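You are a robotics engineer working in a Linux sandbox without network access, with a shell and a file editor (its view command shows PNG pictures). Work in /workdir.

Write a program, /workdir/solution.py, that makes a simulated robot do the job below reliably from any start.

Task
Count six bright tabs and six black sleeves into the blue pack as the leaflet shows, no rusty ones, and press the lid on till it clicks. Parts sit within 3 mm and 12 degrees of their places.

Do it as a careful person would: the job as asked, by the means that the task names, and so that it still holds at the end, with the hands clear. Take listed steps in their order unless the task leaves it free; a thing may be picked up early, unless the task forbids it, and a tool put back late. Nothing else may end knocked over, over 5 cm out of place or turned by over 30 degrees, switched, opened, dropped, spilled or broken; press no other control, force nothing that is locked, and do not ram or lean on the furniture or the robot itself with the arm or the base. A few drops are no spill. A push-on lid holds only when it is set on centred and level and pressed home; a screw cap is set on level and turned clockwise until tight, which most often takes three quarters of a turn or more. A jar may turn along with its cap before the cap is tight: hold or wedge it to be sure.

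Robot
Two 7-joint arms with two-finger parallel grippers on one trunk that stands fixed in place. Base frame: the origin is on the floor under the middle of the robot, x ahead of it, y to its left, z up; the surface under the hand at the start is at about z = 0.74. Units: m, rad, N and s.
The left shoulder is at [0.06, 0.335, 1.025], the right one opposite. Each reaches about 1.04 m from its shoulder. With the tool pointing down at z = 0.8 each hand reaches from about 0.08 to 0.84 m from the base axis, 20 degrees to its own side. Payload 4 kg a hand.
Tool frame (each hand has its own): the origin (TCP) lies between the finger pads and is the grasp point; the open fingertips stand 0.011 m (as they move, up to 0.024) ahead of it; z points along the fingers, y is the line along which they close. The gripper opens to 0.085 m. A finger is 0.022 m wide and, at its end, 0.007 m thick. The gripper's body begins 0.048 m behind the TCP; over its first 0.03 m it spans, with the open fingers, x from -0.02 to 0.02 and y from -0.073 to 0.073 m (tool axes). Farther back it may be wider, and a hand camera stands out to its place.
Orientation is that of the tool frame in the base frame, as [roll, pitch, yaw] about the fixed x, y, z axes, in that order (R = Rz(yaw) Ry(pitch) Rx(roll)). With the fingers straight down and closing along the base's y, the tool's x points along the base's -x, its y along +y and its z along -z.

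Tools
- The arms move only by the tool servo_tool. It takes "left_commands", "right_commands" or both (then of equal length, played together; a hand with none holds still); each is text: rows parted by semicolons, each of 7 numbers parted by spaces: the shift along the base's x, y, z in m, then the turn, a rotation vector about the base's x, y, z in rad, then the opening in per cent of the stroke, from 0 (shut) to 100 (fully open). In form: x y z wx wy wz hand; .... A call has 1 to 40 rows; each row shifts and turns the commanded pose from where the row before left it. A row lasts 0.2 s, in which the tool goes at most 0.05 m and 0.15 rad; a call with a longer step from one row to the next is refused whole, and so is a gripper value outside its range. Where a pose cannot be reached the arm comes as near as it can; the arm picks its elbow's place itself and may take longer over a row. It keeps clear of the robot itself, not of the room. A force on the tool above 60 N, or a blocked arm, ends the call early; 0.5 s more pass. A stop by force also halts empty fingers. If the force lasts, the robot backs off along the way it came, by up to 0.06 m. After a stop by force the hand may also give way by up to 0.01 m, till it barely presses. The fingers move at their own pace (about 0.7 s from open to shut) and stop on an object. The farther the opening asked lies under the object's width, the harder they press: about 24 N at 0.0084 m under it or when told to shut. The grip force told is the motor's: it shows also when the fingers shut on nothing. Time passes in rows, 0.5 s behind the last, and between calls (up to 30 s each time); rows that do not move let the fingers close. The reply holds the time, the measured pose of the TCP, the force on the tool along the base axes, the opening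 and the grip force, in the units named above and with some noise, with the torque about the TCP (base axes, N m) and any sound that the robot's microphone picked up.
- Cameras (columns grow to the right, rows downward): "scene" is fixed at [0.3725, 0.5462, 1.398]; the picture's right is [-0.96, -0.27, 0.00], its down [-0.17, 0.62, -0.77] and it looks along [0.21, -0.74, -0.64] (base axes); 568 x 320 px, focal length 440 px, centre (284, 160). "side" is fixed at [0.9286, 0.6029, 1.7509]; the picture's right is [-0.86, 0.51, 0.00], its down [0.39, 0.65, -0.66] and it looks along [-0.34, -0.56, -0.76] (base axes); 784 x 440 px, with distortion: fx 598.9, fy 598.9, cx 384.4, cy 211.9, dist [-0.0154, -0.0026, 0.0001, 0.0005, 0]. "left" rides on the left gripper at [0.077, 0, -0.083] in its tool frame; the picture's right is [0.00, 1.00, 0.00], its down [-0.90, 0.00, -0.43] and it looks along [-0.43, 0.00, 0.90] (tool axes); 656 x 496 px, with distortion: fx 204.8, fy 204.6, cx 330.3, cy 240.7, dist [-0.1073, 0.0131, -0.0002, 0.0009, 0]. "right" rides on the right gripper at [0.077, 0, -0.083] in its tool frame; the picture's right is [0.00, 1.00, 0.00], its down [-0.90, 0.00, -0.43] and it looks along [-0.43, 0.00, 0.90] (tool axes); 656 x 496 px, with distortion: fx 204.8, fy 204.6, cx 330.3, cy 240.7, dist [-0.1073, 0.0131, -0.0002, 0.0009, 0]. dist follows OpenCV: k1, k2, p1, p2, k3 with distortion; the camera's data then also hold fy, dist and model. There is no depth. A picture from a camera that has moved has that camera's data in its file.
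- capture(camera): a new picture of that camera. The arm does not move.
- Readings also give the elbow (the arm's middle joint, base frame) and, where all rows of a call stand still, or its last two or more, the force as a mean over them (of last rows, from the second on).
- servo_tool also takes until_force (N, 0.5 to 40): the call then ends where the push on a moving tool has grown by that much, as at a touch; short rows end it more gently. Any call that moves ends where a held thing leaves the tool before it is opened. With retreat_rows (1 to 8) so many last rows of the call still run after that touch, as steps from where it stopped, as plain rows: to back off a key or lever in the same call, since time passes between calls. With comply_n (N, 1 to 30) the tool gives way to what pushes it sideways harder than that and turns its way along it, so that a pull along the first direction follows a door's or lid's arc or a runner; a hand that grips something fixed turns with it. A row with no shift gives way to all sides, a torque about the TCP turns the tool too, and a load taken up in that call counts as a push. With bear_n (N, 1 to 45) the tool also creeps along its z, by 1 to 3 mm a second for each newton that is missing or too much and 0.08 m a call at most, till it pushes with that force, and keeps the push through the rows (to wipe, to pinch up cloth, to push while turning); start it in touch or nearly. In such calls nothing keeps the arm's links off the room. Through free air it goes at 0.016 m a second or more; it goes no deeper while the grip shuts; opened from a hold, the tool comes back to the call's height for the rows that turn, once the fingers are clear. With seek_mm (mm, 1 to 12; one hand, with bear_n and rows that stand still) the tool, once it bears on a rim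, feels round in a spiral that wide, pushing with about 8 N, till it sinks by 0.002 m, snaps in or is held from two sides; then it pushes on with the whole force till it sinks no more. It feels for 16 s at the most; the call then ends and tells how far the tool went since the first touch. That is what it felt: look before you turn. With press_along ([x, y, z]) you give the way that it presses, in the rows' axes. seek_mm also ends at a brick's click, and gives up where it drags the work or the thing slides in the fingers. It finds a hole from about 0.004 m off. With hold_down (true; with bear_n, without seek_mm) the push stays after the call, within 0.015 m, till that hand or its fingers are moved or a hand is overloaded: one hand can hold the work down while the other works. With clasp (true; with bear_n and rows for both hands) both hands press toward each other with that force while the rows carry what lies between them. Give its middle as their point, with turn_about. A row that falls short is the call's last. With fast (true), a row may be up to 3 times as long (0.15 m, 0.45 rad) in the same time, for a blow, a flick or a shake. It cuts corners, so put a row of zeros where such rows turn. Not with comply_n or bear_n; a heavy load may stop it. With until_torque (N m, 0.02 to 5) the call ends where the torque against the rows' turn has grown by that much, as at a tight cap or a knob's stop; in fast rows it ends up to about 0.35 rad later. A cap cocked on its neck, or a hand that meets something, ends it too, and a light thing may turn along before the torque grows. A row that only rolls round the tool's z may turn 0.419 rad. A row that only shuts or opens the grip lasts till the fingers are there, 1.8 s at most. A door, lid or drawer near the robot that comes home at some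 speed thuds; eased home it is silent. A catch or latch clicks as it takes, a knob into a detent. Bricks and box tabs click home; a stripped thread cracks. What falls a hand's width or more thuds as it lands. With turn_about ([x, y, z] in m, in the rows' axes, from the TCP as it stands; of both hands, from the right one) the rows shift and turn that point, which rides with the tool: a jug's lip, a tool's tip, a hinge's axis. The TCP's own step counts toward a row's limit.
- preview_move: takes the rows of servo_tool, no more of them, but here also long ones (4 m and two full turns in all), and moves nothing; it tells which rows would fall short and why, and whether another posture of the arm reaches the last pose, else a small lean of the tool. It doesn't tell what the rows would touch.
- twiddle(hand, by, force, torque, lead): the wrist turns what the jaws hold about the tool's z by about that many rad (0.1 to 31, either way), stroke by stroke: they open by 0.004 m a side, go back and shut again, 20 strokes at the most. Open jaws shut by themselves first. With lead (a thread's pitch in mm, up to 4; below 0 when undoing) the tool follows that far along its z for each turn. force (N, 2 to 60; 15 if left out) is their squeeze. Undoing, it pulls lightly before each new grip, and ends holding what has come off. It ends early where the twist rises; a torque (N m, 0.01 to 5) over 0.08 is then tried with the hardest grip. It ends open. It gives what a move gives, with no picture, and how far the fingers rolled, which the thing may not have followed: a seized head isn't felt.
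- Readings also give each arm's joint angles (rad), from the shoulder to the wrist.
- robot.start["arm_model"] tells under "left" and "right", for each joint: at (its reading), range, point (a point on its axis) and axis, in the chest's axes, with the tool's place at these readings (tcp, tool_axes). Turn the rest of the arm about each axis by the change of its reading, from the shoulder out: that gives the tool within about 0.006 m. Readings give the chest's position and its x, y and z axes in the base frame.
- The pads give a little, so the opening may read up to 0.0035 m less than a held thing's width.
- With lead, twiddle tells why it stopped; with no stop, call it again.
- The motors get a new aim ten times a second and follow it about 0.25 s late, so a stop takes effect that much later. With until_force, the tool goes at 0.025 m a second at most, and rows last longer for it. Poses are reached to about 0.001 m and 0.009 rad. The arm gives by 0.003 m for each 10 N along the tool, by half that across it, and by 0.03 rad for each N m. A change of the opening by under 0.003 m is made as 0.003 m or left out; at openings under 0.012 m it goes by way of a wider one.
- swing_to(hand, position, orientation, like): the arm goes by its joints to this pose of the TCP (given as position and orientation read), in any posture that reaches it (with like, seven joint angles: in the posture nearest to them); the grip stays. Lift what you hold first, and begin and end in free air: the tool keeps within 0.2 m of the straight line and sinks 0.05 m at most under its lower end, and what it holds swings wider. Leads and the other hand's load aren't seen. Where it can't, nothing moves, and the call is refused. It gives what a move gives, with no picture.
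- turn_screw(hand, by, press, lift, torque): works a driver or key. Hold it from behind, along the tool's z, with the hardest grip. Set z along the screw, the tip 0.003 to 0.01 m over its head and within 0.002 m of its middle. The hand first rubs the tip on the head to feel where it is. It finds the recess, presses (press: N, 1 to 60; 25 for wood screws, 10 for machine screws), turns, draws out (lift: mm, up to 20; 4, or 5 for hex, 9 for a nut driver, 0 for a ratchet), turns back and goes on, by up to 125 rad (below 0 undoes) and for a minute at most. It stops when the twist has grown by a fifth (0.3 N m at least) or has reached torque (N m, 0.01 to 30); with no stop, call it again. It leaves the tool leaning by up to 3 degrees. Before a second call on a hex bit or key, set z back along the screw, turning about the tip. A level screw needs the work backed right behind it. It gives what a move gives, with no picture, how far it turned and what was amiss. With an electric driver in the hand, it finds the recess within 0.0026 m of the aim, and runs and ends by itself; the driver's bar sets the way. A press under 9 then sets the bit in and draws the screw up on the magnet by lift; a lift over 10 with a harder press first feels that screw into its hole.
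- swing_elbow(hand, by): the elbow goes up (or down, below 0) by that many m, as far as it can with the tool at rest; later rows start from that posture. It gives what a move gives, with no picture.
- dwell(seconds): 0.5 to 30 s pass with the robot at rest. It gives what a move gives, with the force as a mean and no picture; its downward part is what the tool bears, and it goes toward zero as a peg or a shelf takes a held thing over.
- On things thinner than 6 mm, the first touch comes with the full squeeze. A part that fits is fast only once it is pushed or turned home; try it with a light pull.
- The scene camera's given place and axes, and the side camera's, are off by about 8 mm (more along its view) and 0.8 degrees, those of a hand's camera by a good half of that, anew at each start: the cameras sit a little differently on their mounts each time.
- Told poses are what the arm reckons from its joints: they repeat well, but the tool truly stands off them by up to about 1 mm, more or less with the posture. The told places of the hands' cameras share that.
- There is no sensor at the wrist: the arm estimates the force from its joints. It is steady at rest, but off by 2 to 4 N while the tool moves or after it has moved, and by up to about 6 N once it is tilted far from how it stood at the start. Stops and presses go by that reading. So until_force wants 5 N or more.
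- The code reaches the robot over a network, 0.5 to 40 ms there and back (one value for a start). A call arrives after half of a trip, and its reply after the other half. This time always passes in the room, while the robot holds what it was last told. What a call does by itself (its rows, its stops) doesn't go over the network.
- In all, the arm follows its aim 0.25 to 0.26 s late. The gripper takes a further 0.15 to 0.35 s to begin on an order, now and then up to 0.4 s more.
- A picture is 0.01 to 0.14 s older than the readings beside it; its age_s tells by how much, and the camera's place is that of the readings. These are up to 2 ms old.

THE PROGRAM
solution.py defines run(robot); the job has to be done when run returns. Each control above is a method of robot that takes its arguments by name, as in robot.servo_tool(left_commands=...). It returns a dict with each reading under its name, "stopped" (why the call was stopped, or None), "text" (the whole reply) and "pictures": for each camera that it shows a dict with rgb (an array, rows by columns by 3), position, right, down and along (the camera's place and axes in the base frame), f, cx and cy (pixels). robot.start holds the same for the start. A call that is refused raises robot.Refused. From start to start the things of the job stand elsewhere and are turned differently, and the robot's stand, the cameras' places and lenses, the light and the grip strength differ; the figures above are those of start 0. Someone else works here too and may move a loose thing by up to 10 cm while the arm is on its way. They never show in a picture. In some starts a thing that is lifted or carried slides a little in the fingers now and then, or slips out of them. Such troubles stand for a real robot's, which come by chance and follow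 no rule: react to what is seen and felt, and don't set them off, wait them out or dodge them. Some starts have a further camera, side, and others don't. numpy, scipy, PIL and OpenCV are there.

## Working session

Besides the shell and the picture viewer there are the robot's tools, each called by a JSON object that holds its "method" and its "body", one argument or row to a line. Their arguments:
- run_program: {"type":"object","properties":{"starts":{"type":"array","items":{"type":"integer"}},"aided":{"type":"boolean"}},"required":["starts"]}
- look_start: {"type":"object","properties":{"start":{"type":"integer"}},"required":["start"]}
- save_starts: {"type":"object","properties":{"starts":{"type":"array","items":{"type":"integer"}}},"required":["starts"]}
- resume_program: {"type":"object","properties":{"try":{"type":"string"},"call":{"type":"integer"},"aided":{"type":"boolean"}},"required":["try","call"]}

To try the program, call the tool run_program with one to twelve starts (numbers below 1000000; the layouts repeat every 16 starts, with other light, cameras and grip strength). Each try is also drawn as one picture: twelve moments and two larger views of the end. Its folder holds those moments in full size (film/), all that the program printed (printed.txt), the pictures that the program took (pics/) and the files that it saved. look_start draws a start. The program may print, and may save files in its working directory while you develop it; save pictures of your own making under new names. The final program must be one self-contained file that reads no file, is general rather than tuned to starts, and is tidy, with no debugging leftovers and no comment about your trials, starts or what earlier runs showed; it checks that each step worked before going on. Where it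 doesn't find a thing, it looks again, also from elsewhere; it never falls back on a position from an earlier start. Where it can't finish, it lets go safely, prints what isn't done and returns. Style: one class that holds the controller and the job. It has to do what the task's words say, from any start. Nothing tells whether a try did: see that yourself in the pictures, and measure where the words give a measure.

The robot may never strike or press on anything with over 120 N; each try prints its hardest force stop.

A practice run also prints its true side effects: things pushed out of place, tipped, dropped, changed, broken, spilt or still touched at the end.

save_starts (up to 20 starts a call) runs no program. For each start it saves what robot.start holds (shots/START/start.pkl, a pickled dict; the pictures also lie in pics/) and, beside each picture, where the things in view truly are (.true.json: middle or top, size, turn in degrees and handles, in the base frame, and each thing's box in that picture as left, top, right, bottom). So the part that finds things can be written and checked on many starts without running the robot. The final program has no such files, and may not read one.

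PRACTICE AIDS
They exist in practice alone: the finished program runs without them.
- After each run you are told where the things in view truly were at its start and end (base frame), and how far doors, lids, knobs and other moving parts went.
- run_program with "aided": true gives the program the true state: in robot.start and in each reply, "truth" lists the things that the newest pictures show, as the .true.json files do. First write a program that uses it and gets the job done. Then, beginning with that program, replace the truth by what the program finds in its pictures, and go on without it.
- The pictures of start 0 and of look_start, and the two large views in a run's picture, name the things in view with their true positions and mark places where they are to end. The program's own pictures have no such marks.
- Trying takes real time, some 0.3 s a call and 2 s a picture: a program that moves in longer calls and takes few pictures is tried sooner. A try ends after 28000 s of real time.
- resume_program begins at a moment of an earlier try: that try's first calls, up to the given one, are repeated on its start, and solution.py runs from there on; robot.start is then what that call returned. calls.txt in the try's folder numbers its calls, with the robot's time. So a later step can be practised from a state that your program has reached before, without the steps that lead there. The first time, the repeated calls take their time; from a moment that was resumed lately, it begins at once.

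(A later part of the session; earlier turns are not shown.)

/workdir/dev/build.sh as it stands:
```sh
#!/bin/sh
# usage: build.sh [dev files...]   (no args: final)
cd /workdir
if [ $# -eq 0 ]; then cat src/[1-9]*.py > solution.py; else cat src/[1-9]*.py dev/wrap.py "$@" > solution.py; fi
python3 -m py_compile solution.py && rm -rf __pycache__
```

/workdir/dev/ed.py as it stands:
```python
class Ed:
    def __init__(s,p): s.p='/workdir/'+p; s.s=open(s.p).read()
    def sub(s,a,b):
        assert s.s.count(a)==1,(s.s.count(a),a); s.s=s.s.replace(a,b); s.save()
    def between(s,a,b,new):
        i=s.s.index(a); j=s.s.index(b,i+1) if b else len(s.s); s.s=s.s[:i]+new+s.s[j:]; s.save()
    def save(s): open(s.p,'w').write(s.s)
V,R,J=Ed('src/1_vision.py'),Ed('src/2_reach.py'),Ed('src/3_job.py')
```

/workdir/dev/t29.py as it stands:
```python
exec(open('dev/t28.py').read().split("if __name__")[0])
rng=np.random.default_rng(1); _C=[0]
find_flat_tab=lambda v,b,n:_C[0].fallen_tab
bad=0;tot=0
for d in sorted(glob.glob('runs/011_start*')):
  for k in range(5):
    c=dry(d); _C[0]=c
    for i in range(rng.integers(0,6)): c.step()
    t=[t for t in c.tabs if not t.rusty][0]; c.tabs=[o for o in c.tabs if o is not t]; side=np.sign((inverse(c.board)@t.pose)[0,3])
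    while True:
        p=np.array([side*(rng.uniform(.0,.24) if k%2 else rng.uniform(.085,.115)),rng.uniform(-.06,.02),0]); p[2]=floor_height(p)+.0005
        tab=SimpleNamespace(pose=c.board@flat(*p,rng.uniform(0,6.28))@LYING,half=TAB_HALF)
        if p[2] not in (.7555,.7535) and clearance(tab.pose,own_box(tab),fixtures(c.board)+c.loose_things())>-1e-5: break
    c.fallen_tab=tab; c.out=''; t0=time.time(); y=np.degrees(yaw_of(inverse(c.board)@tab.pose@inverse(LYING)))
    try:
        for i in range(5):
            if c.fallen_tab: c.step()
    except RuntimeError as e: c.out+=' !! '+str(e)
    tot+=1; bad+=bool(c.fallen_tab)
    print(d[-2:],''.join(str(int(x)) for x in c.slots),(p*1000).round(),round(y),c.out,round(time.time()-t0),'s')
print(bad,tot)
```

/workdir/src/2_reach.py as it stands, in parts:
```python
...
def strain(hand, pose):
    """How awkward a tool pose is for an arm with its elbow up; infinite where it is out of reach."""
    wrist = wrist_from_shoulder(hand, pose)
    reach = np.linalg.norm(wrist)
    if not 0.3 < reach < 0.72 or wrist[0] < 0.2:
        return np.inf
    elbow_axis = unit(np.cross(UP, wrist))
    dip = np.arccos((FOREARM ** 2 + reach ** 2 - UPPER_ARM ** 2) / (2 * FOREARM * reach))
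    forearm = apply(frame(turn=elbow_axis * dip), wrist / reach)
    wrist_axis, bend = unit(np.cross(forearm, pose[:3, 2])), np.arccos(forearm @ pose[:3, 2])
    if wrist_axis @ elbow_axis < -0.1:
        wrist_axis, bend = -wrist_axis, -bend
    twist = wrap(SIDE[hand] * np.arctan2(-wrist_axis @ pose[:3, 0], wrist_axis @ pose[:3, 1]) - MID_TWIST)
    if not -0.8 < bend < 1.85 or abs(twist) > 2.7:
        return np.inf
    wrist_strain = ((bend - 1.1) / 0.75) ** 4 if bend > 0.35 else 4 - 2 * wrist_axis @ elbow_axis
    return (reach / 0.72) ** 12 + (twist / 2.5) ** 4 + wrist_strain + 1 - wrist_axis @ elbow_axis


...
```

```bash
cd /workdir && python3 - <<'E'
exec(open('/workdir/dev/ed.py').read())
R.sub('if not 0.3 < reach < 0.72 or wrist[0] < 0.2:','if not 0.3 < reach < 0.72 or wrist[0] < 0.12:')
R.sub('if not -0.8 < bend < 1.85 or','if not -1.3 < bend < 1.85 or')
E
sed -i 's/for k in range(5):/for k in (0,2,4):/; s/        for i in range(5):/        for i in range(9):/' dev/t29.py; timeout 400 python3 -u dev/t29.py > /tmp/o.txt; cut -c1-150 /tmp/o.txt | grep -v '76[02]\.\] -*[0-9]*  slide' | sed 's/ T[lr][0-9/]*:[0-4]\.[0-9]/ T/g'
```

```text
t0 001110 [-93.   0. 749.] 101  slidel58[-265.   43.  749.] Tl57/33:10.1 7 s
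t0 011110 [-100.   18.  749.] -14  slidel38[-103. -105.  749.] Tl57/33:13.1 7 s
t0 001000 [-101.  -38.  749.] 58  slidel36[-119. -105.  749.] Tl57/33:9.3 3 s
11 111111 [ 99. -55. 749.] -129  T Sr:0.6>st slider25[ 163. -105.  749.] Tl57/33:11.2 3 s
11 111111 [103. -39. 749.] -58  T Sr:0.6>st slider27[ 167. -105.  749.] Tl57/33:11.2 4 s
11 111111 [100. -19. 749.] -89  Sr:0.4>st slider28[ 167. -105.  749.] Tl57/33:11.2 10 s
12 001000 [-91.   4. 749.] 69  slidel45[-111. -105.  749.] Tl57/33:9.0 7 s
12 001000 [-87.   8. 749.] -50  slidel32[-111. -105.  749.] Tl57/33:9.0 5 s
12 111111 [ 99.  12. 749.] 152  slider41[ 107. -105.  749.] Tr57/33:12.3 5 s
15 111111 [-103.  -58.  749.] -118  slidel16[-115. -105.  749.] Tl57/33:12.7 3 s
15 001110 [-92.   1. 749.] 76  slidel83[-265.   82.  749.] Tl57/33:9.9 10 s
15 111111 [-95. -17. 749.] 71  slidel63[-265.   71.  749.] Tl57/33:12.0 8 s
t2 111111 [-103.   13.  749.] -112  T Sl:0.7>st slidel32[-107. -105.  749.] Tl57/33:12.9 17 s
t2 111111 [-100.  -54.  749.] 176  slidel26[-111. -105.  749.] Tl57/33:12.9 2 s
t2 111111 [-94.   2. 749.] -171  T T Sl:0.7>st slider40[-103. -105.  749.] Tl57/33:12.9 10 s
t3 011000 [-89.  17. 749.] 145  slidel43[ -99. -105.  749.] Tl57/33:12.8 12 s
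t3 111110 [ 91.  19. 749.] -87  slider29[ 107. -105.  749.] Tr57/33:12.7 6 s
t3 011000 [-100.   18.  749.] 103  slidel50[-103. -105.  749.] Tl57/33:12.8 11 s
t4 001111 [-101.  -11.  749.] 12  slider34[-107. -105.  749.] Tl57/33:12.1 4 s
t4 011111 [-100.  -48.  749.] -102  slider17[ -99. -105.  749.] Tl57/33:12.3 1 s
t4 011111 [-88.  17. 749.] -89  Sr:1.8>st !! no bright tab was found within reach 1 s
t5 011000 [-95. -49. 749.] 139  slidel36[-139. -105.  749.] Tl57/33:12.1 2 s
t5 111000 [-108.  -55.  749.] 60  slidel35[-139. -105.  749.] Tl57/33:12.3 2 s
t5 011111 [-89.  19. 749.] 1  T T T LIDl11/11:4.6>st !! no bright tab was found within reach 15 s
t7 001100 [-102.    4.  749.] 96  slidel51[-131. -105.  749.] Tl57/33:12.3 5 s
t7 001110 [-93.   6. 749.] -92  slidel29[-135. -105.  749.] Tl57/33:12.2 5 s
t7 111111 [-104.  -44.  749.] 88  slidel39[-127. -105.  749.] Tl57/33:12.5 2 s
t8 001000 [-101.  -43.  749.] -80  slidel20[-119. -105.  749.] Tl57/33:8.9 1 s
t8 111111 [-104.  -30.  749.] -117  slidel22[-119. -105.  749.] Tl57/33:12.2 3 s
t8 001100 [-98. -50. 749.] -12  slidel25[-115. -105.  749.] Tl57/33:11.9 1 s
2 30
```

```bash
cd /workdir; python3 dev/t28.py 4 11 | cut -c1-250; sh dev/build.sh dev/main.py; rm -rf runs/00[2-9]_*/pics runs/010_*/pics
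```

```text
11  Tl:1.3 Tl:1.4 Tl:1.5 Tr6/6:2.6 Tr:1.8 Tr:2.1 Sr:2.4 Sr:2.5 Sl:2.4 Sl:2.4 Sr17/17:4.7>st Sl:2.1 Lyr60/30:7.4>st Sr:2.3 LIDr:1.4 2 s 1409
t4  Tr:0.7 Tr:0.9 Tr:1.0 Tr:1.8 Tl17/17:4.0 Tl11/11:3.7 Sr:1.9 Sr:1.9 Sr:2.3 Sr6/6:3.4 Sl6/6:4.0 Lyl26/26:6.2>st Lyl54/36:6.2>st Sr:2.1 LIDr:1.3 1 s 1369
```

{"method": "run_program", "body": {
  "starts": [32,36,39,40,41,43,44,45,46,47],
  "aided": true
}}

```text
start 32: the program crashed; ended at 0 s after 0 calls; force stops 0; side effects: none; picture: runs/015_start32/film.png
truly, at the start (base frame, m): bright steel tab middle [0.616, 0.158, 0.764], turned -93.0 degrees; black plastic sleeve middle [0.746, 0.126, 0.759], turned 126.0 degrees; bright steel tab middle [0.61, 0.051, 0.764], turned -93.0 degrees; black plastic sleeve middle [0.511, -0.006, 0.75], turned -22.0 degrees; bright steel tab middle [0.663, 0.102, 0.764], turned -93.0 degrees; black plastic sleeve middle [0.579, 0.149, 0.759], turned -87.0 degrees; black plastic sleeve middle [0.761, -0.034, 0.75], turned -63.0 degrees; bright steel tab middle [0.592, -0.247, 0.764], turned -93.0 degrees; bright steel tab middle [0.59, -0.283, 0.764], turned -93.0 degrees; black plastic sleeve middle [0.56, -0.292, 0.759], turned -106.0 degrees; black plastic sleeve middle [0.524, -0.158, 0.759], turned -37.0 degrees; bright steel tab middle [0.639, -0.304, 0.764], turned -93.0 degrees; clear pack lid middle [0.715, -0.155, 0.765], turned -112.0 degrees; rusty reject tab middle [0.612, 0.086, 0.764], turned -93.0 degrees; rusty reject tab middle [0.643, -0.232, 0.764], turned -93.0 degrees; blue pack middle [0.607, -0.081, 0.755], turned -93.0 degrees
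truly, at the end (base frame, m): bright steel tab middle [0.616, 0.158, 0.764], turned -93.0 degrees; black plastic sleeve middle [0.746, 0.126, 0.759], turned 126.0 degrees; bright steel tab middle [0.61, 0.051, 0.764], turned -93.0 degrees; black plastic sleeve middle [0.511, -0.006, 0.75], turned -22.0 degrees; bright steel tab middle [0.663, 0.102, 0.764], turned -93.0 degrees; black plastic sleeve middle [0.579, 0.149, 0.759], turned -87.0 degrees; black plastic sleeve middle [0.761, -0.034, 0.75], turned -63.0 degrees; bright steel tab middle [0.592, -0.247, 0.764], turned -93.0 degrees; bright steel tab middle [0.59, -0.283, 0.764], turned -93.0 degrees; black plastic sleeve middle [0.56, -0.292, 0.759], turned -106.0 degrees; black plastic sleeve middle [0.524, -0.158, 0.759], turned -37.0 degrees; bright steel tab middle [0.639, -0.304, 0.764], turned -93.0 degrees; clear pack lid middle [0.715, -0.155, 0.765], turned -112.0 degrees; rusty reject tab middle [0.612, 0.086, 0.764], turned -93.0 degrees; rusty reject tab middle [0.643, -0.232, 0.764], turned -93.0 degrees; blue pack middle [0.607, -0.081, 0.755], turned -93.0 degrees
Traceback (most recent call last):
  File "solution.py", line 1515, in <module>
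    for _n in 'step take_stock tour look_down_on look_for_lid refit pick pick_lid set_down insert pack_part make_room slide lay_flat let_go rescue_tab press_lid park'.split(): _trace(_n)
                                                                                                                                                                                ~~~~~~^^^^
  File "solution.py", line 1497, in _trace
    f = getattr(Packer, name)
AttributeError: type object 'Packer' has no attribute 'lay_flat'

start 36: the program crashed; ended at 0 s after 0 calls; force stops 0; side effects: none; picture: runs/015_start36/film.png
truly, at the start (base frame, m): black plastic sleeve middle [0.781, 0.182, 0.75], turned -172.0 degrees; black plastic sleeve middle [0.835, 0.039, 0.744], turned 83.0 degrees; black plastic sleeve middle [0.606, -0.131, 0.759], turned -149.0 degrees; black plastic sleeve middle [0.617, -0.217, 0.759], turned -86.0 degrees; black plastic sleeve middle [0.623, -0.06, 0.759], turned -27.0 degrees; black plastic sleeve middle [0.708, -0.021, 0.759], turned -9.0 degrees; clear pack lid middle [0.767, -0.228, 0.765], turned -108.0 degrees; blue pack middle [0.663, -0.117, 0.755], turned -97.0 degrees; counting work board middle [0.693, -0.121, 0.75], turned -97.0 degrees
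truly, at the end (base frame, m): black plastic sleeve middle [0.781, 0.182, 0.75], turned -172.0 degrees; black plastic sleeve middle [0.835, 0.039, 0.744], turned 83.0 degrees; black plastic sleeve middle [0.606, -0.131, 0.759], turned -149.0 degrees; black plastic sleeve middle [0.617, -0.217, 0.759], turned -86.0 degrees; black plastic sleeve middle [0.623, -0.06, 0.759], turned -27.0 degrees; black plastic sleeve middle [0.708, -0.021, 0.759], turned -9.0 degrees; clear pack lid middle [0.767, -0.228, 0.765], turned -108.0 degrees; blue pack middle [0.663, -0.117, 0.755], turned -97.0 degrees; counting work board middle [0.693, -0.121, 0.75], turned -97.0 degrees
Traceback (most recent call last):
  File "solution.py", line 1515, in <module>
    for _n in 'step take_stock tour look_down_on look_for_lid refit pick pick_lid set_down insert pack_part make_room slide lay_flat let_go rescue_tab press_lid park'.split(): _trace(_n)
                                                                                                                                                                                ~~~~~~^^^^
  File "solution.py", line 1497, in _trace
    f = getattr(Packer, name)
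AttributeError: type object 'Packer' has no attribute 'lay_flat'

start 39: the program crashed; ended at 0 s after 0 calls; force stops 0; side effects: none; picture: runs/015_start39/film.png
truly, at the start (base frame, m): bright steel tab middle [0.625, 0.154, 0.764], turned -87.0 degrees; black plastic sleeve middle [0.716, -0.181, 0.759], turned 138.0 degrees; bright steel tab middle [0.63, 0.046, 0.764], turned -87.0 degrees; black plastic sleeve middle [0.581, 0.122, 0.759], turned -34.0 degrees; black plastic sleeve middle [0.619, 0.21, 0.75], turned 179.0 degrees; black plastic sleeve middle [0.796, -0.226, 0.75], turned -82.0 degrees; bright steel tab middle [0.644, -0.251, 0.764], turned -87.0 degrees; bright steel tab middle [0.646, -0.287, 0.764], turned -87.0 degrees; black plastic sleeve middle [0.545, -0.014, 0.744], turned 93.0 degrees; black plastic sleeve middle [0.583, -0.322, 0.759], turned 17.0 degrees; bright steel tab middle [0.696, -0.303, 0.764], turned -87.0 degrees; clear pack lid middle [0.756, -0.059, 0.765], turned -106.0 degrees; rusty reject tab middle [0.628, 0.082, 0.764], turned -87.0 degrees; blue pack middle [0.641, -0.084, 0.755], turned -87.0 degrees; rusty reject tab middle [0.693, -0.231, 0.764], turned -87.0 degrees; counting work board middle [0.671, -0.083, 0.75], turned -87.0 degrees
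truly, at the end (base frame, m): bright steel tab middle [0.625, 0.154, 0.764], turned -87.0 degrees; black plastic sleeve middle [0.716, -0.181, 0.759], turned 138.0 degrees; bright steel tab middle [0.63, 0.046, 0.764], turned -87.0 degrees; black plastic sleeve middle [0.581, 0.122, 0.759], turned -34.0 degrees; black plastic sleeve middle [0.619, 0.21, 0.75], turned 179.0 degrees; black plastic sleeve middle [0.796, -0.226, 0.75], turned -82.0 degrees; bright steel tab middle [0.644, -0.251, 0.764], turned -87.0 degrees; bright steel tab middle [0.646, -0.287, 0.764], turned -87.0 degrees; black plastic sleeve middle [0.545, -0.014, 0.744], turned 93.0 degrees; black plastic sleeve middle [0.583, -0.322, 0.759], turned 17.0 degrees; bright steel tab middle [0.696, -0.303, 0.764], turned -87.0 degrees; clear pack lid middle [0.756, -0.059, 0.765], turned -106.0 degrees; rusty reject tab middle [0.628, 0.082, 0.764], turned -87.0 degrees; blue pack middle [0.641, -0.084, 0.755], turned -87.0 degrees; rusty reject tab middle [0.693, -0.231, 0.764], turned -87.0 degrees; counting work board middle [0.671, -0.083, 0.75], turned -87.0 degrees
Traceback (most recent call last):
  File "solution.py", line 1515, in <module>
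    for _n in 'step take_stock tour look_down_on look_for_lid refit pick pick_lid set_down insert pack_part make_room slide lay_flat let_go rescue_tab press_lid park'.split(): _trace(_n)
                                                                                                                                                                                ~~~~~~^^^^
  File "solution.py", line 1497, in _trace
    f = getattr(Packer, name)
AttributeError: type object 'Packer' has no attribute 'lay_flat'

start 40: the program crashed; ended at 0 s after 0 calls; force stops 0; side effects: none; picture: runs/015_start40/film.png
truly, at the start (base frame, m): bright steel tab middle [0.681, 0.189, 0.764], turned -94.0 degrees; black plastic sleeve middle [0.761, 0.213, 0.759], turned -133.0 degrees; bright steel tab middle [0.673, 0.081, 0.764], turned -94.0 degrees; black plastic sleeve middle [0.584, 0.212, 0.75], turned 67.0 degrees; bright steel tab middle [0.727, 0.131, 0.764], turned -94.0 degrees; black plastic sleeve middle [0.63, -0.21, 0.759], turned -84.0 degrees; black plastic sleeve middle [0.559, -0.285, 0.75], turned 54.0 degrees; black plastic sleeve middle [0.832, -0.05, 0.75], turned -48.0 degrees; black plastic sleeve middle [0.644, -0.328, 0.75], turned 35.0 degrees; clear pack lid middle [0.76, -0.057, 0.765], turned -94.0 degrees; blue pack middle [0.669, -0.05, 0.755], turned -94.0 degrees; counting work board middle [0.699, -0.052, 0.75], turned -94.0 degrees; rusty reject tab middle [0.676, 0.117, 0.764], turned -94.0 degrees
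truly, at the end (base frame, m): bright steel tab middle [0.681, 0.189, 0.764], turned -94.0 degrees; black plastic sleeve middle [0.761, 0.213, 0.759], turned -133.0 degrees; bright steel tab middle [0.673, 0.081, 0.764], turned -94.0 degrees; black plastic sleeve middle [0.584, 0.212, 0.75], turned 67.0 degrees; bright steel tab middle [0.727, 0.131, 0.764], turned -94.0 degrees; black plastic sleeve middle [0.63, -0.21, 0.759], turned -84.0 degrees; black plastic sleeve middle [0.559, -0.285, 0.75], turned 54.0 degrees; black plastic sleeve middle [0.832, -0.05, 0.75], turned -48.0 degrees; black plastic sleeve middle [0.644, -0.328, 0.75], turned 35.0 degrees; clear pack lid middle [0.76, -0.057, 0.765], turned -94.0 degrees; blue pack middle [0.669, -0.05, 0.755], turned -94.0 degrees; counting work board middle [0.699, -0.052, 0.75], turned -94.0 degrees; rusty reject tab middle [0.676, 0.117, 0.764], turned -94.0 degrees
Traceback (most recent call last):
  File "solution.py", line 1515, in <module>
    for _n in 'step take_stock tour look_down_on look_for_lid refit pick pick_lid set_down insert pack_part make_room slide lay_flat let_go rescue_tab press_lid park'.split(): _trace(_n)
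                                                                                                                                                                                ~~~~~~^^^^
  File "solution.py", line 1497, in _trace
    f = getattr(Packer, name)
AttributeError: type object 'Packer' has no attribute 'lay_flat'

start 41: the program crashed; ended at 0 s after 0 calls; force stops 0; side effects: none; picture: runs/015_start41/film.png
truly, at the start (base frame, m): bright steel tab middle [0.674, 0.108, 0.764], turned -94.0 degrees; black plastic sleeve middle [0.641, -0.23, 0.759], turned 29.0 degrees; bright steel tab middle [0.667, 0.0, 0.764], turned -94.0 degrees; black plastic sleeve middle [0.521, -0.177, 0.75], turned -2.0 degrees; bright steel tab middle [0.72, 0.05, 0.764], turned -94.0 degrees; black plastic sleeve middle [0.748, 0.049, 0.759], turned -13.0 degrees; black plastic sleeve middle [0.742, -0.261, 0.759], turned 34.0 degrees; bright steel tab middle [0.646, -0.297, 0.764], turned -94.0 degrees; bright steel tab middle [0.644, -0.333, 0.764], turned -94.0 degrees; black plastic sleeve middle [0.603, -0.085, 0.759], turned -84.0 degrees; black plastic sleeve middle [0.572, -0.122, 0.744], turned 76.0 degrees; bright steel tab middle [0.693, -0.355, 0.764], turned -94.0 degrees; clear pack lid middle [0.756, -0.106, 0.765], turned -82.0 degrees; rusty reject tab middle [0.669, 0.036, 0.764], turned -94.0 degrees; rusty reject tab middle [0.698, -0.283, 0.764], turned -94.0 degrees; blue pack middle [0.663, -0.131, 0.755], turned -94.0 degrees
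truly, at the end (base frame, m): bright steel tab middle [0.674, 0.108, 0.764], turned -94.0 degrees; black plastic sleeve middle [0.641, -0.23, 0.759], turned 29.0 degrees; bright steel tab middle [0.667, 0.0, 0.764], turned -94.0 degrees; black plastic sleeve middle [0.521, -0.177, 0.75], turned -2.0 degrees; bright steel tab middle [0.72, 0.05, 0.764], turned -94.0 degrees; black plastic sleeve middle [0.748, 0.049, 0.759], turned -13.0 degrees; black plastic sleeve middle [0.742, -0.261, 0.759], turned 34.0 degrees; bright steel tab middle [0.646, -0.297, 0.764], turned -94.0 degrees; bright steel tab middle [0.644, -0.333, 0.764], turned -94.0 degrees; black plastic sleeve middle [0.603, -0.085, 0.759], turned -84.0 degrees; black plastic sleeve middle [0.572, -0.122, 0.744], turned 76.0 degrees; bright steel tab middle [0.693, -0.355, 0.764], turned -94.0 degrees; clear pack lid middle [0.756, -0.106, 0.765], turned -82.0 degrees; rusty reject tab middle [0.669, 0.036, 0.764], turned -94.0 degrees; rusty reject tab middle [0.698, -0.283, 0.764], turned -94.0 degrees; blue pack middle [0.663, -0.131, 0.755], turned -94.0 degrees
Traceback (most recent call last):
  File "solution.py", line 1515, in <module>
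    for _n in 'step take_stock tour look_down_on look_for_lid refit pick pick_lid set_down insert pack_part make_room slide lay_flat let_go rescue_tab press_lid park'.split(): _trace(_n)
                                                                                                                                                                                ~~~~~~^^^^
  File "solution.py", line 1497, in _trace
    f = getattr(Packer, name)
AttributeError: type object 'Packer' has no attribute 'lay_flat'

start 43: the program crashed; ended at 0 s after 0 calls; force stops 0; side effects: none; picture: runs/015_start43/film.png
truly, at the start (base frame, m): bright steel tab middle [0.654, 0.254, 0.764], turned -85.0 degrees; black plastic sleeve middle [0.593, 0.233, 0.759], turned 65.0 degrees; bright steel tab middle [0.663, 0.146, 0.764], turned -85.0 degrees; black plastic sleeve middle [0.576, 0.156, 0.745], turned 98.0 degrees; bright steel tab middle [0.709, 0.205, 0.764], turned -85.0 degrees; black plastic sleeve middle [0.611, 0.326, 0.75], turned -107.0 degrees; black plastic sleeve middle [0.595, -0.111, 0.75], turned 66.0 degrees; black plastic sleeve middle [0.658, -0.094, 0.759], turned 73.0 degrees; black plastic sleeve middle [0.851, -0.152, 0.75], turned 115.0 degrees; clear pack lid middle [0.701, -0.316, 0.756], turned -153.0 degrees; rusty reject tab middle [0.737, -0.128, 0.764], turned -85.0 degrees; blue pack middle [0.68, 0.016, 0.755], turned -85.0 degrees; counting work board middle [0.71, 0.019, 0.75], turned -85.0 degrees; rusty reject tab middle [0.66, 0.182, 0.764], turned -85.0 degrees
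truly, at the end (base frame, m): bright steel tab middle [0.654, 0.254, 0.764], turned -85.0 degrees; black plastic sleeve middle [0.593, 0.233, 0.759], turned 65.0 degrees; bright steel tab middle [0.663, 0.146, 0.764], turned -85.0 degrees; black plastic sleeve middle [0.576, 0.156, 0.745], turned 98.0 degrees; bright steel tab middle [0.709, 0.205, 0.764], turned -85.0 degrees; black plastic sleeve middle [0.611, 0.326, 0.75], turned -107.0 degrees; black plastic sleeve middle [0.595, -0.111, 0.75], turned 66.0 degrees; black plastic sleeve middle [0.658, -0.094, 0.759], turned 73.0 degrees; black plastic sleeve middle [0.851, -0.152, 0.75], turned 115.0 degrees; clear pack lid middle [0.701, -0.316, 0.756], turned -153.0 degrees; rusty reject tab middle [0.737, -0.128, 0.764], turned -85.0 degrees; blue pack middle [0.68, 0.016, 0.755], turned -85.0 degrees; counting work board middle [0.71, 0.019, 0.75], turned -85.0 degrees; rusty reject tab middle [0.66, 0.182, 0.764], turned -85.0 degrees
Traceback (most recent call last):
  File "solution.py", line 1515, in <module>
    for _n in 'step take_stock tour look_down_on look_for_lid refit pick pick_lid set_down insert pack_part make_room slide lay_flat let_go rescue_tab press_lid park'.split(): _trace(_n)
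                                                                                                                                                                                ~~~~~~^^^^
  File "solution.py", line 1497, in _trace
    f = getattr(Packer, name)
AttributeError: type object 'Packer' has no attribute 'lay_flat'

start 44: the program crashed; ended at 0 s after 0 calls; force stops 0; side effects: none; picture: runs/015_start44/film.png
truly, at the start (base frame, m): bright steel tab middle [0.676, 0.25, 0.764], turned -89.0 degrees; black plastic sleeve middle [0.627, 0.21, 0.759], turned 17.0 degrees; bright steel tab middle [0.678, 0.142, 0.764], turned -89.0 degrees; black plastic sleeve middle [0.625, 0.185, 0.759], turned -101.0 degrees; bright steel tab middle [0.727, 0.197, 0.764], turned -89.0 degrees; black plastic sleeve middle [0.836, 0.085, 0.744], turned 90.0 degrees; black plastic sleeve middle [0.769, -0.269, 0.744], turned 10.0 degrees; bright steel tab middle [0.685, -0.156, 0.764], turned -89.0 degrees; black plastic sleeve middle [0.596, -0.178, 0.75], turned -2.0 degrees; black plastic sleeve middle [0.692, -0.286, 0.75], turned -116.0 degrees; bright steel tab middle [0.736, -0.209, 0.764], turned -89.0 degrees; clear pack lid middle [0.781, 0.208, 0.765], turned 88.0 degrees; rusty reject tab middle [0.677, 0.178, 0.764], turned -89.0 degrees; rusty reject tab middle [0.735, -0.137, 0.764], turned -89.0 degrees; blue pack middle [0.686, 0.011, 0.755], turned -89.0 degrees; counting work board middle [0.716, 0.012, 0.75], turned -89.0 degrees
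truly, at the end (base frame, m): bright steel tab middle [0.676, 0.25, 0.764], turned -89.0 degrees; black plastic sleeve middle [0.627, 0.21, 0.759], turned 17.0 degrees; bright steel tab middle [0.678, 0.142, 0.764], turned -89.0 degrees; black plastic sleeve middle [0.625, 0.185, 0.759], turned -101.0 degrees; bright steel tab middle [0.727, 0.197, 0.764], turned -89.0 degrees; black plastic sleeve middle [0.836, 0.085, 0.744], turned 90.0 degrees; black plastic sleeve middle [0.769, -0.269, 0.744], turned 10.0 degrees; bright steel tab middle [0.685, -0.156, 0.764], turned -89.0 degrees; black plastic sleeve middle [0.596, -0.178, 0.75], turned -2.0 degrees; black plastic sleeve middle [0.692, -0.286, 0.75], turned -116.0 degrees; bright steel tab middle [0.736, -0.209, 0.764], turned -89.0 degrees; clear pack lid middle [0.781, 0.208, 0.765], turned 88.0 degrees; rusty reject tab middle [0.677, 0.178, 0.764], turned -89.0 degrees; rusty reject tab middle [0.735, -0.137, 0.764], turned -89.0 degrees; blue pack middle [0.686, 0.011, 0.755], turned -89.0 degrees; counting work board middle [0.716, 0.012, 0.75], turned -89.0 degrees
Traceback (most recent call last):
  File "solution.py", line 1515, in <module>
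    for _n in 'step take_stock tour look_down_on look_for_lid refit pick pick_lid set_down insert pack_part make_room slide lay_flat let_go rescue_tab press_lid park'.split(): _trace(_n)
                                                                                                                                                                                ~~~~~~^^^^
  File "solution.py", line 1497, in _trace
    f = getattr(Packer, name)
AttributeError: type object 'Packer' has no attribute 'lay_flat'

start 45: the program crashed; ended at 0 s after 0 calls; force stops 0; side effects: none; picture: runs/015_start45/film.png
truly, at the start (base frame, m): bright steel tab middle [0.605, 0.232, 0.764], turned -83.0 degrees; black plastic sleeve middle [0.754, 0.088, 0.759], turned 129.0 degrees; bright steel tab middle [0.617, 0.125, 0.764], turned -83.0 degrees; black plastic sleeve middle [0.518, 0.024, 0.75], turned -90.0 degrees; bright steel tab middle [0.661, 0.184, 0.764], turned -83.0 degrees; black plastic sleeve middle [0.591, 0.09, 0.759], turned -38.0 degrees; black plastic sleeve middle [0.781, -0.238, 0.759], turned -12.0 degrees; bright steel tab middle [0.651, -0.171, 0.764], turned -83.0 degrees; bright steel tab middle [0.655, -0.207, 0.764], turned -83.0 degrees; black plastic sleeve middle [0.616, -0.206, 0.759], turned 95.0 degrees; black plastic sleeve middle [0.563, -0.173, 0.75], turned -64.0 degrees; bright steel tab middle [0.707, -0.219, 0.764], turned -83.0 degrees; clear pack lid middle [0.773, -0.097, 0.765], turned -105.0 degrees; rusty reject tab middle [0.613, 0.161, 0.764], turned -83.0 degrees; rusty reject tab middle [0.699, -0.147, 0.764], turned -83.0 degrees; blue pack middle [0.637, -0.004, 0.755], turned -83.0 degrees
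truly, at the end (base frame, m): bright steel tab middle [0.605, 0.232, 0.764], turned -83.0 degrees; black plastic sleeve middle [0.754, 0.088, 0.759], turned 129.0 degrees; bright steel tab middle [0.617, 0.125, 0.764], turned -83.0 degrees; black plastic sleeve middle [0.518, 0.024, 0.75], turned -90.0 degrees; bright steel tab middle [0.661, 0.184, 0.764], turned -83.0 degrees; black plastic sleeve middle [0.591, 0.09, 0.759], turned -38.0 degrees; black plastic sleeve middle [0.781, -0.238, 0.759], turned -12.0 degrees; bright steel tab middle [0.651, -0.171, 0.764], turned -83.0 degrees; bright steel tab middle [0.655, -0.207, 0.764], turned -83.0 degrees; black plastic sleeve middle [0.616, -0.206, 0.759], turned 95.0 degrees; black plastic sleeve middle [0.563, -0.173, 0.75], turned -64.0 degrees; bright steel tab middle [0.707, -0.219, 0.764], turned -83.0 degrees; clear pack lid middle [0.773, -0.097, 0.765], turned -105.0 degrees; rusty reject tab middle [0.613, 0.161, 0.764], turned -83.0 degrees; rusty reject tab middle [0.699, -0.147, 0.764], turned -83.0 degrees; blue pack middle [0.637, -0.004, 0.755], turned -83.0 degrees
Traceback (most recent call last):
  File "solution.py", line 1515, in <module>
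    for _n in 'step take_stock tour look_down_on look_for_lid refit pick pick_lid set_down insert pack_part make_room slide lay_flat let_go rescue_tab press_lid park'.split(): _trace(_n)
                                                                                                                                                                                ~~~~~~^^^^
  File "solution.py", line 1497, in _trace
    f = getattr(Packer, name)
AttributeError: type object 'Packer' has no attribute 'lay_flat'

start 46: the program crashed; ended at 0 s after 0 calls; force stops 0; side effects: none; picture: runs/015_start46/film.png
truly, at the start (base frame, m): bright steel tab middle [0.585, 0.179, 0.764], turned -93.0 degrees; black plastic sleeve middle [0.52, 0.233, 0.75], turned -85.0 degrees; bright steel tab middle [0.58, 0.071, 0.764], turned -93.0 degrees; black plastic sleeve middle [0.523, 0.2, 0.759], turned 135.0 degrees; bright steel tab middle [0.632, 0.122, 0.764], turned -93.0 degrees; black plastic sleeve middle [0.546, -0.158, 0.759], turned 28.0 degrees; black plastic sleeve middle [0.567, -0.359, 0.75], turned -67.0 degrees; bright steel tab middle [0.566, -0.227, 0.764], turned -93.0 degrees; bright steel tab middle [0.564, -0.263, 0.764], turned -93.0 degrees; black plastic sleeve middle [0.707, -0.06, 0.759], turned 169.0 degrees; black plastic sleeve middle [0.68, 0.042, 0.759], turned 39.0 degrees; bright steel tab middle [0.613, -0.283, 0.764], turned -93.0 degrees; clear pack lid middle [0.511, 0.022, 0.765], turned 88.0 degrees; rusty reject tab middle [0.616, -0.211, 0.764], turned -93.0 degrees; rusty reject tab middle [0.581, 0.107, 0.764], turned -93.0 degrees; blue pack middle [0.578, -0.06, 0.755], turned -93.0 degrees
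truly, at the end (base frame, m): bright steel tab middle [0.585, 0.179, 0.764], turned -93.0 degrees; black plastic sleeve middle [0.52, 0.233, 0.75], turned -85.0 degrees; bright steel tab middle [0.58, 0.071, 0.764], turned -93.0 degrees; black plastic sleeve middle [0.523, 0.2, 0.759], turned 135.0 degrees; bright steel tab middle [0.632, 0.122, 0.764], turned -93.0 degrees; black plastic sleeve middle [0.546, -0.158, 0.759], turned 28.0 degrees; black plastic sleeve middle [0.567, -0.359, 0.75], turned -67.0 degrees; bright steel tab middle [0.566, -0.227, 0.764], turned -93.0 degrees; bright steel tab middle [0.564, -0.263, 0.764], turned -93.0 degrees; black plastic sleeve middle [0.707, -0.06, 0.759], turned 169.0 degrees; black plastic sleeve middle [0.68, 0.042, 0.759], turned 39.0 degrees; bright steel tab middle [0.613, -0.283, 0.764], turned -93.0 degrees; clear pack lid middle [0.511, 0.022, 0.765], turned 88.0 degrees; rusty reject tab middle [0.616, -0.211, 0.764], turned -93.0 degrees; rusty reject tab middle [0.581, 0.107, 0.764], turned -93.0 degrees; blue pack middle [0.578, -0.06, 0.755], turned -93.0 degrees
Traceback (most recent call last):
  File "solution.py", line 1515, in <module>
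    for _n in 'step take_stock tour look_down_on look_for_lid refit pick pick_lid set_down insert pack_part make_room slide lay_flat let_go rescue_tab press_lid park'.split(): _trace(_n)
                                                                                                                                                                                ~~~~~~^^^^
  File "solution.py", line 1497, in _trace
    f = getattr(Packer, name)
AttributeError: type object 'Packer' has no attribute 'lay_flat'

start 47: the program crashed; ended at 0 s after 0 calls; force stops 0; side effects: none; picture: runs/015_start47/film.png
truly, at the start (base frame, m): bright steel tab middle [0.582, 0.148, 0.764], turned -90.0 degrees; black plastic sleeve middle [0.656, 0.191, 0.75], turned 158.0 degrees; bright steel tab middle [0.581, 0.04, 0.764], turned -90.0 degrees; black plastic sleeve middle [0.541, 0.003, 0.759], turned -5.0 degrees; bright steel tab middle [0.632, 0.094, 0.764], turned -90.0 degrees; black plastic sleeve middle [0.676, -0.081, 0.759], turned 92.0 degrees; black plastic sleeve middle [0.581, -0.373, 0.744], turned -155.0 degrees; black plastic sleeve middle [0.481, -0.135, 0.75], turned 153.0 degrees; black plastic sleeve middle [0.74, 0.012, 0.75], turned -20.0 degrees; clear pack lid middle [0.705, -0.21, 0.765], turned -113.0 degrees; rusty reject tab middle [0.582, 0.076, 0.764], turned -90.0 degrees; blue pack middle [0.585, -0.091, 0.755], turned -90.0 degrees; counting work board middle [0.615, -0.091, 0.75], turned -90.0 degrees
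truly, at the end (base frame, m): bright steel tab middle [0.582, 0.148, 0.764], turned -90.0 degrees; black plastic sleeve middle [0.656, 0.191, 0.75], turned 158.0 degrees; bright steel tab middle [0.581, 0.04, 0.764], turned -90.0 degrees; black plastic sleeve middle [0.541, 0.003, 0.759], turned -5.0 degrees; bright steel tab middle [0.632, 0.094, 0.764], turned -90.0 degrees; black plastic sleeve middle [0.676, -0.081, 0.759], turned 92.0 degrees; black plastic sleeve middle [0.581, -0.373, 0.744], turned -155.0 degrees; black plastic sleeve middle [0.481, -0.135, 0.75], turned 153.0 degrees; black plastic sleeve middle [0.74, 0.012, 0.75], turned -20.0 degrees; clear pack lid middle [0.705, -0.21, 0.765], turned -113.0 degrees; rusty reject tab middle [0.582, 0.076, 0.764], turned -90.0 degrees; blue pack middle [0.585, -0.091, 0.755], turned -90.0 degrees; counting work board middle [0.615, -0.091, 0.75], turned -90.0 degrees
Traceback (most recent call last):
  File "solution.py", line 1515, in <module>
    for _n in 'step take_stock tour look_down_on look_for_lid refit pick pick_lid set_down insert pack_part make_room slide lay_flat let_go rescue_tab press_lid park'.split(): _trace(_n)
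                                                                                                                                                                                ~~~~~~^^^^
  File "solution.py", line 1497, in _trace
    f = getattr(Packer, name)
AttributeError: type object 'Packer' has no attribute 'lay_flat'
```

```bash
cd /workdir && sed -i 's/ slide lay_flat / slide /' dev/main.py && sed -i 's/^python3 -m py_compile.*/python3 -c "import runpy; runpy.run_path(\\"solution.py\\"); print(\\"build ok\\")"/' dev/build.sh && rm -rf runs/015_* && sh dev/build.sh dev/main.py
```

```text
build ok
```

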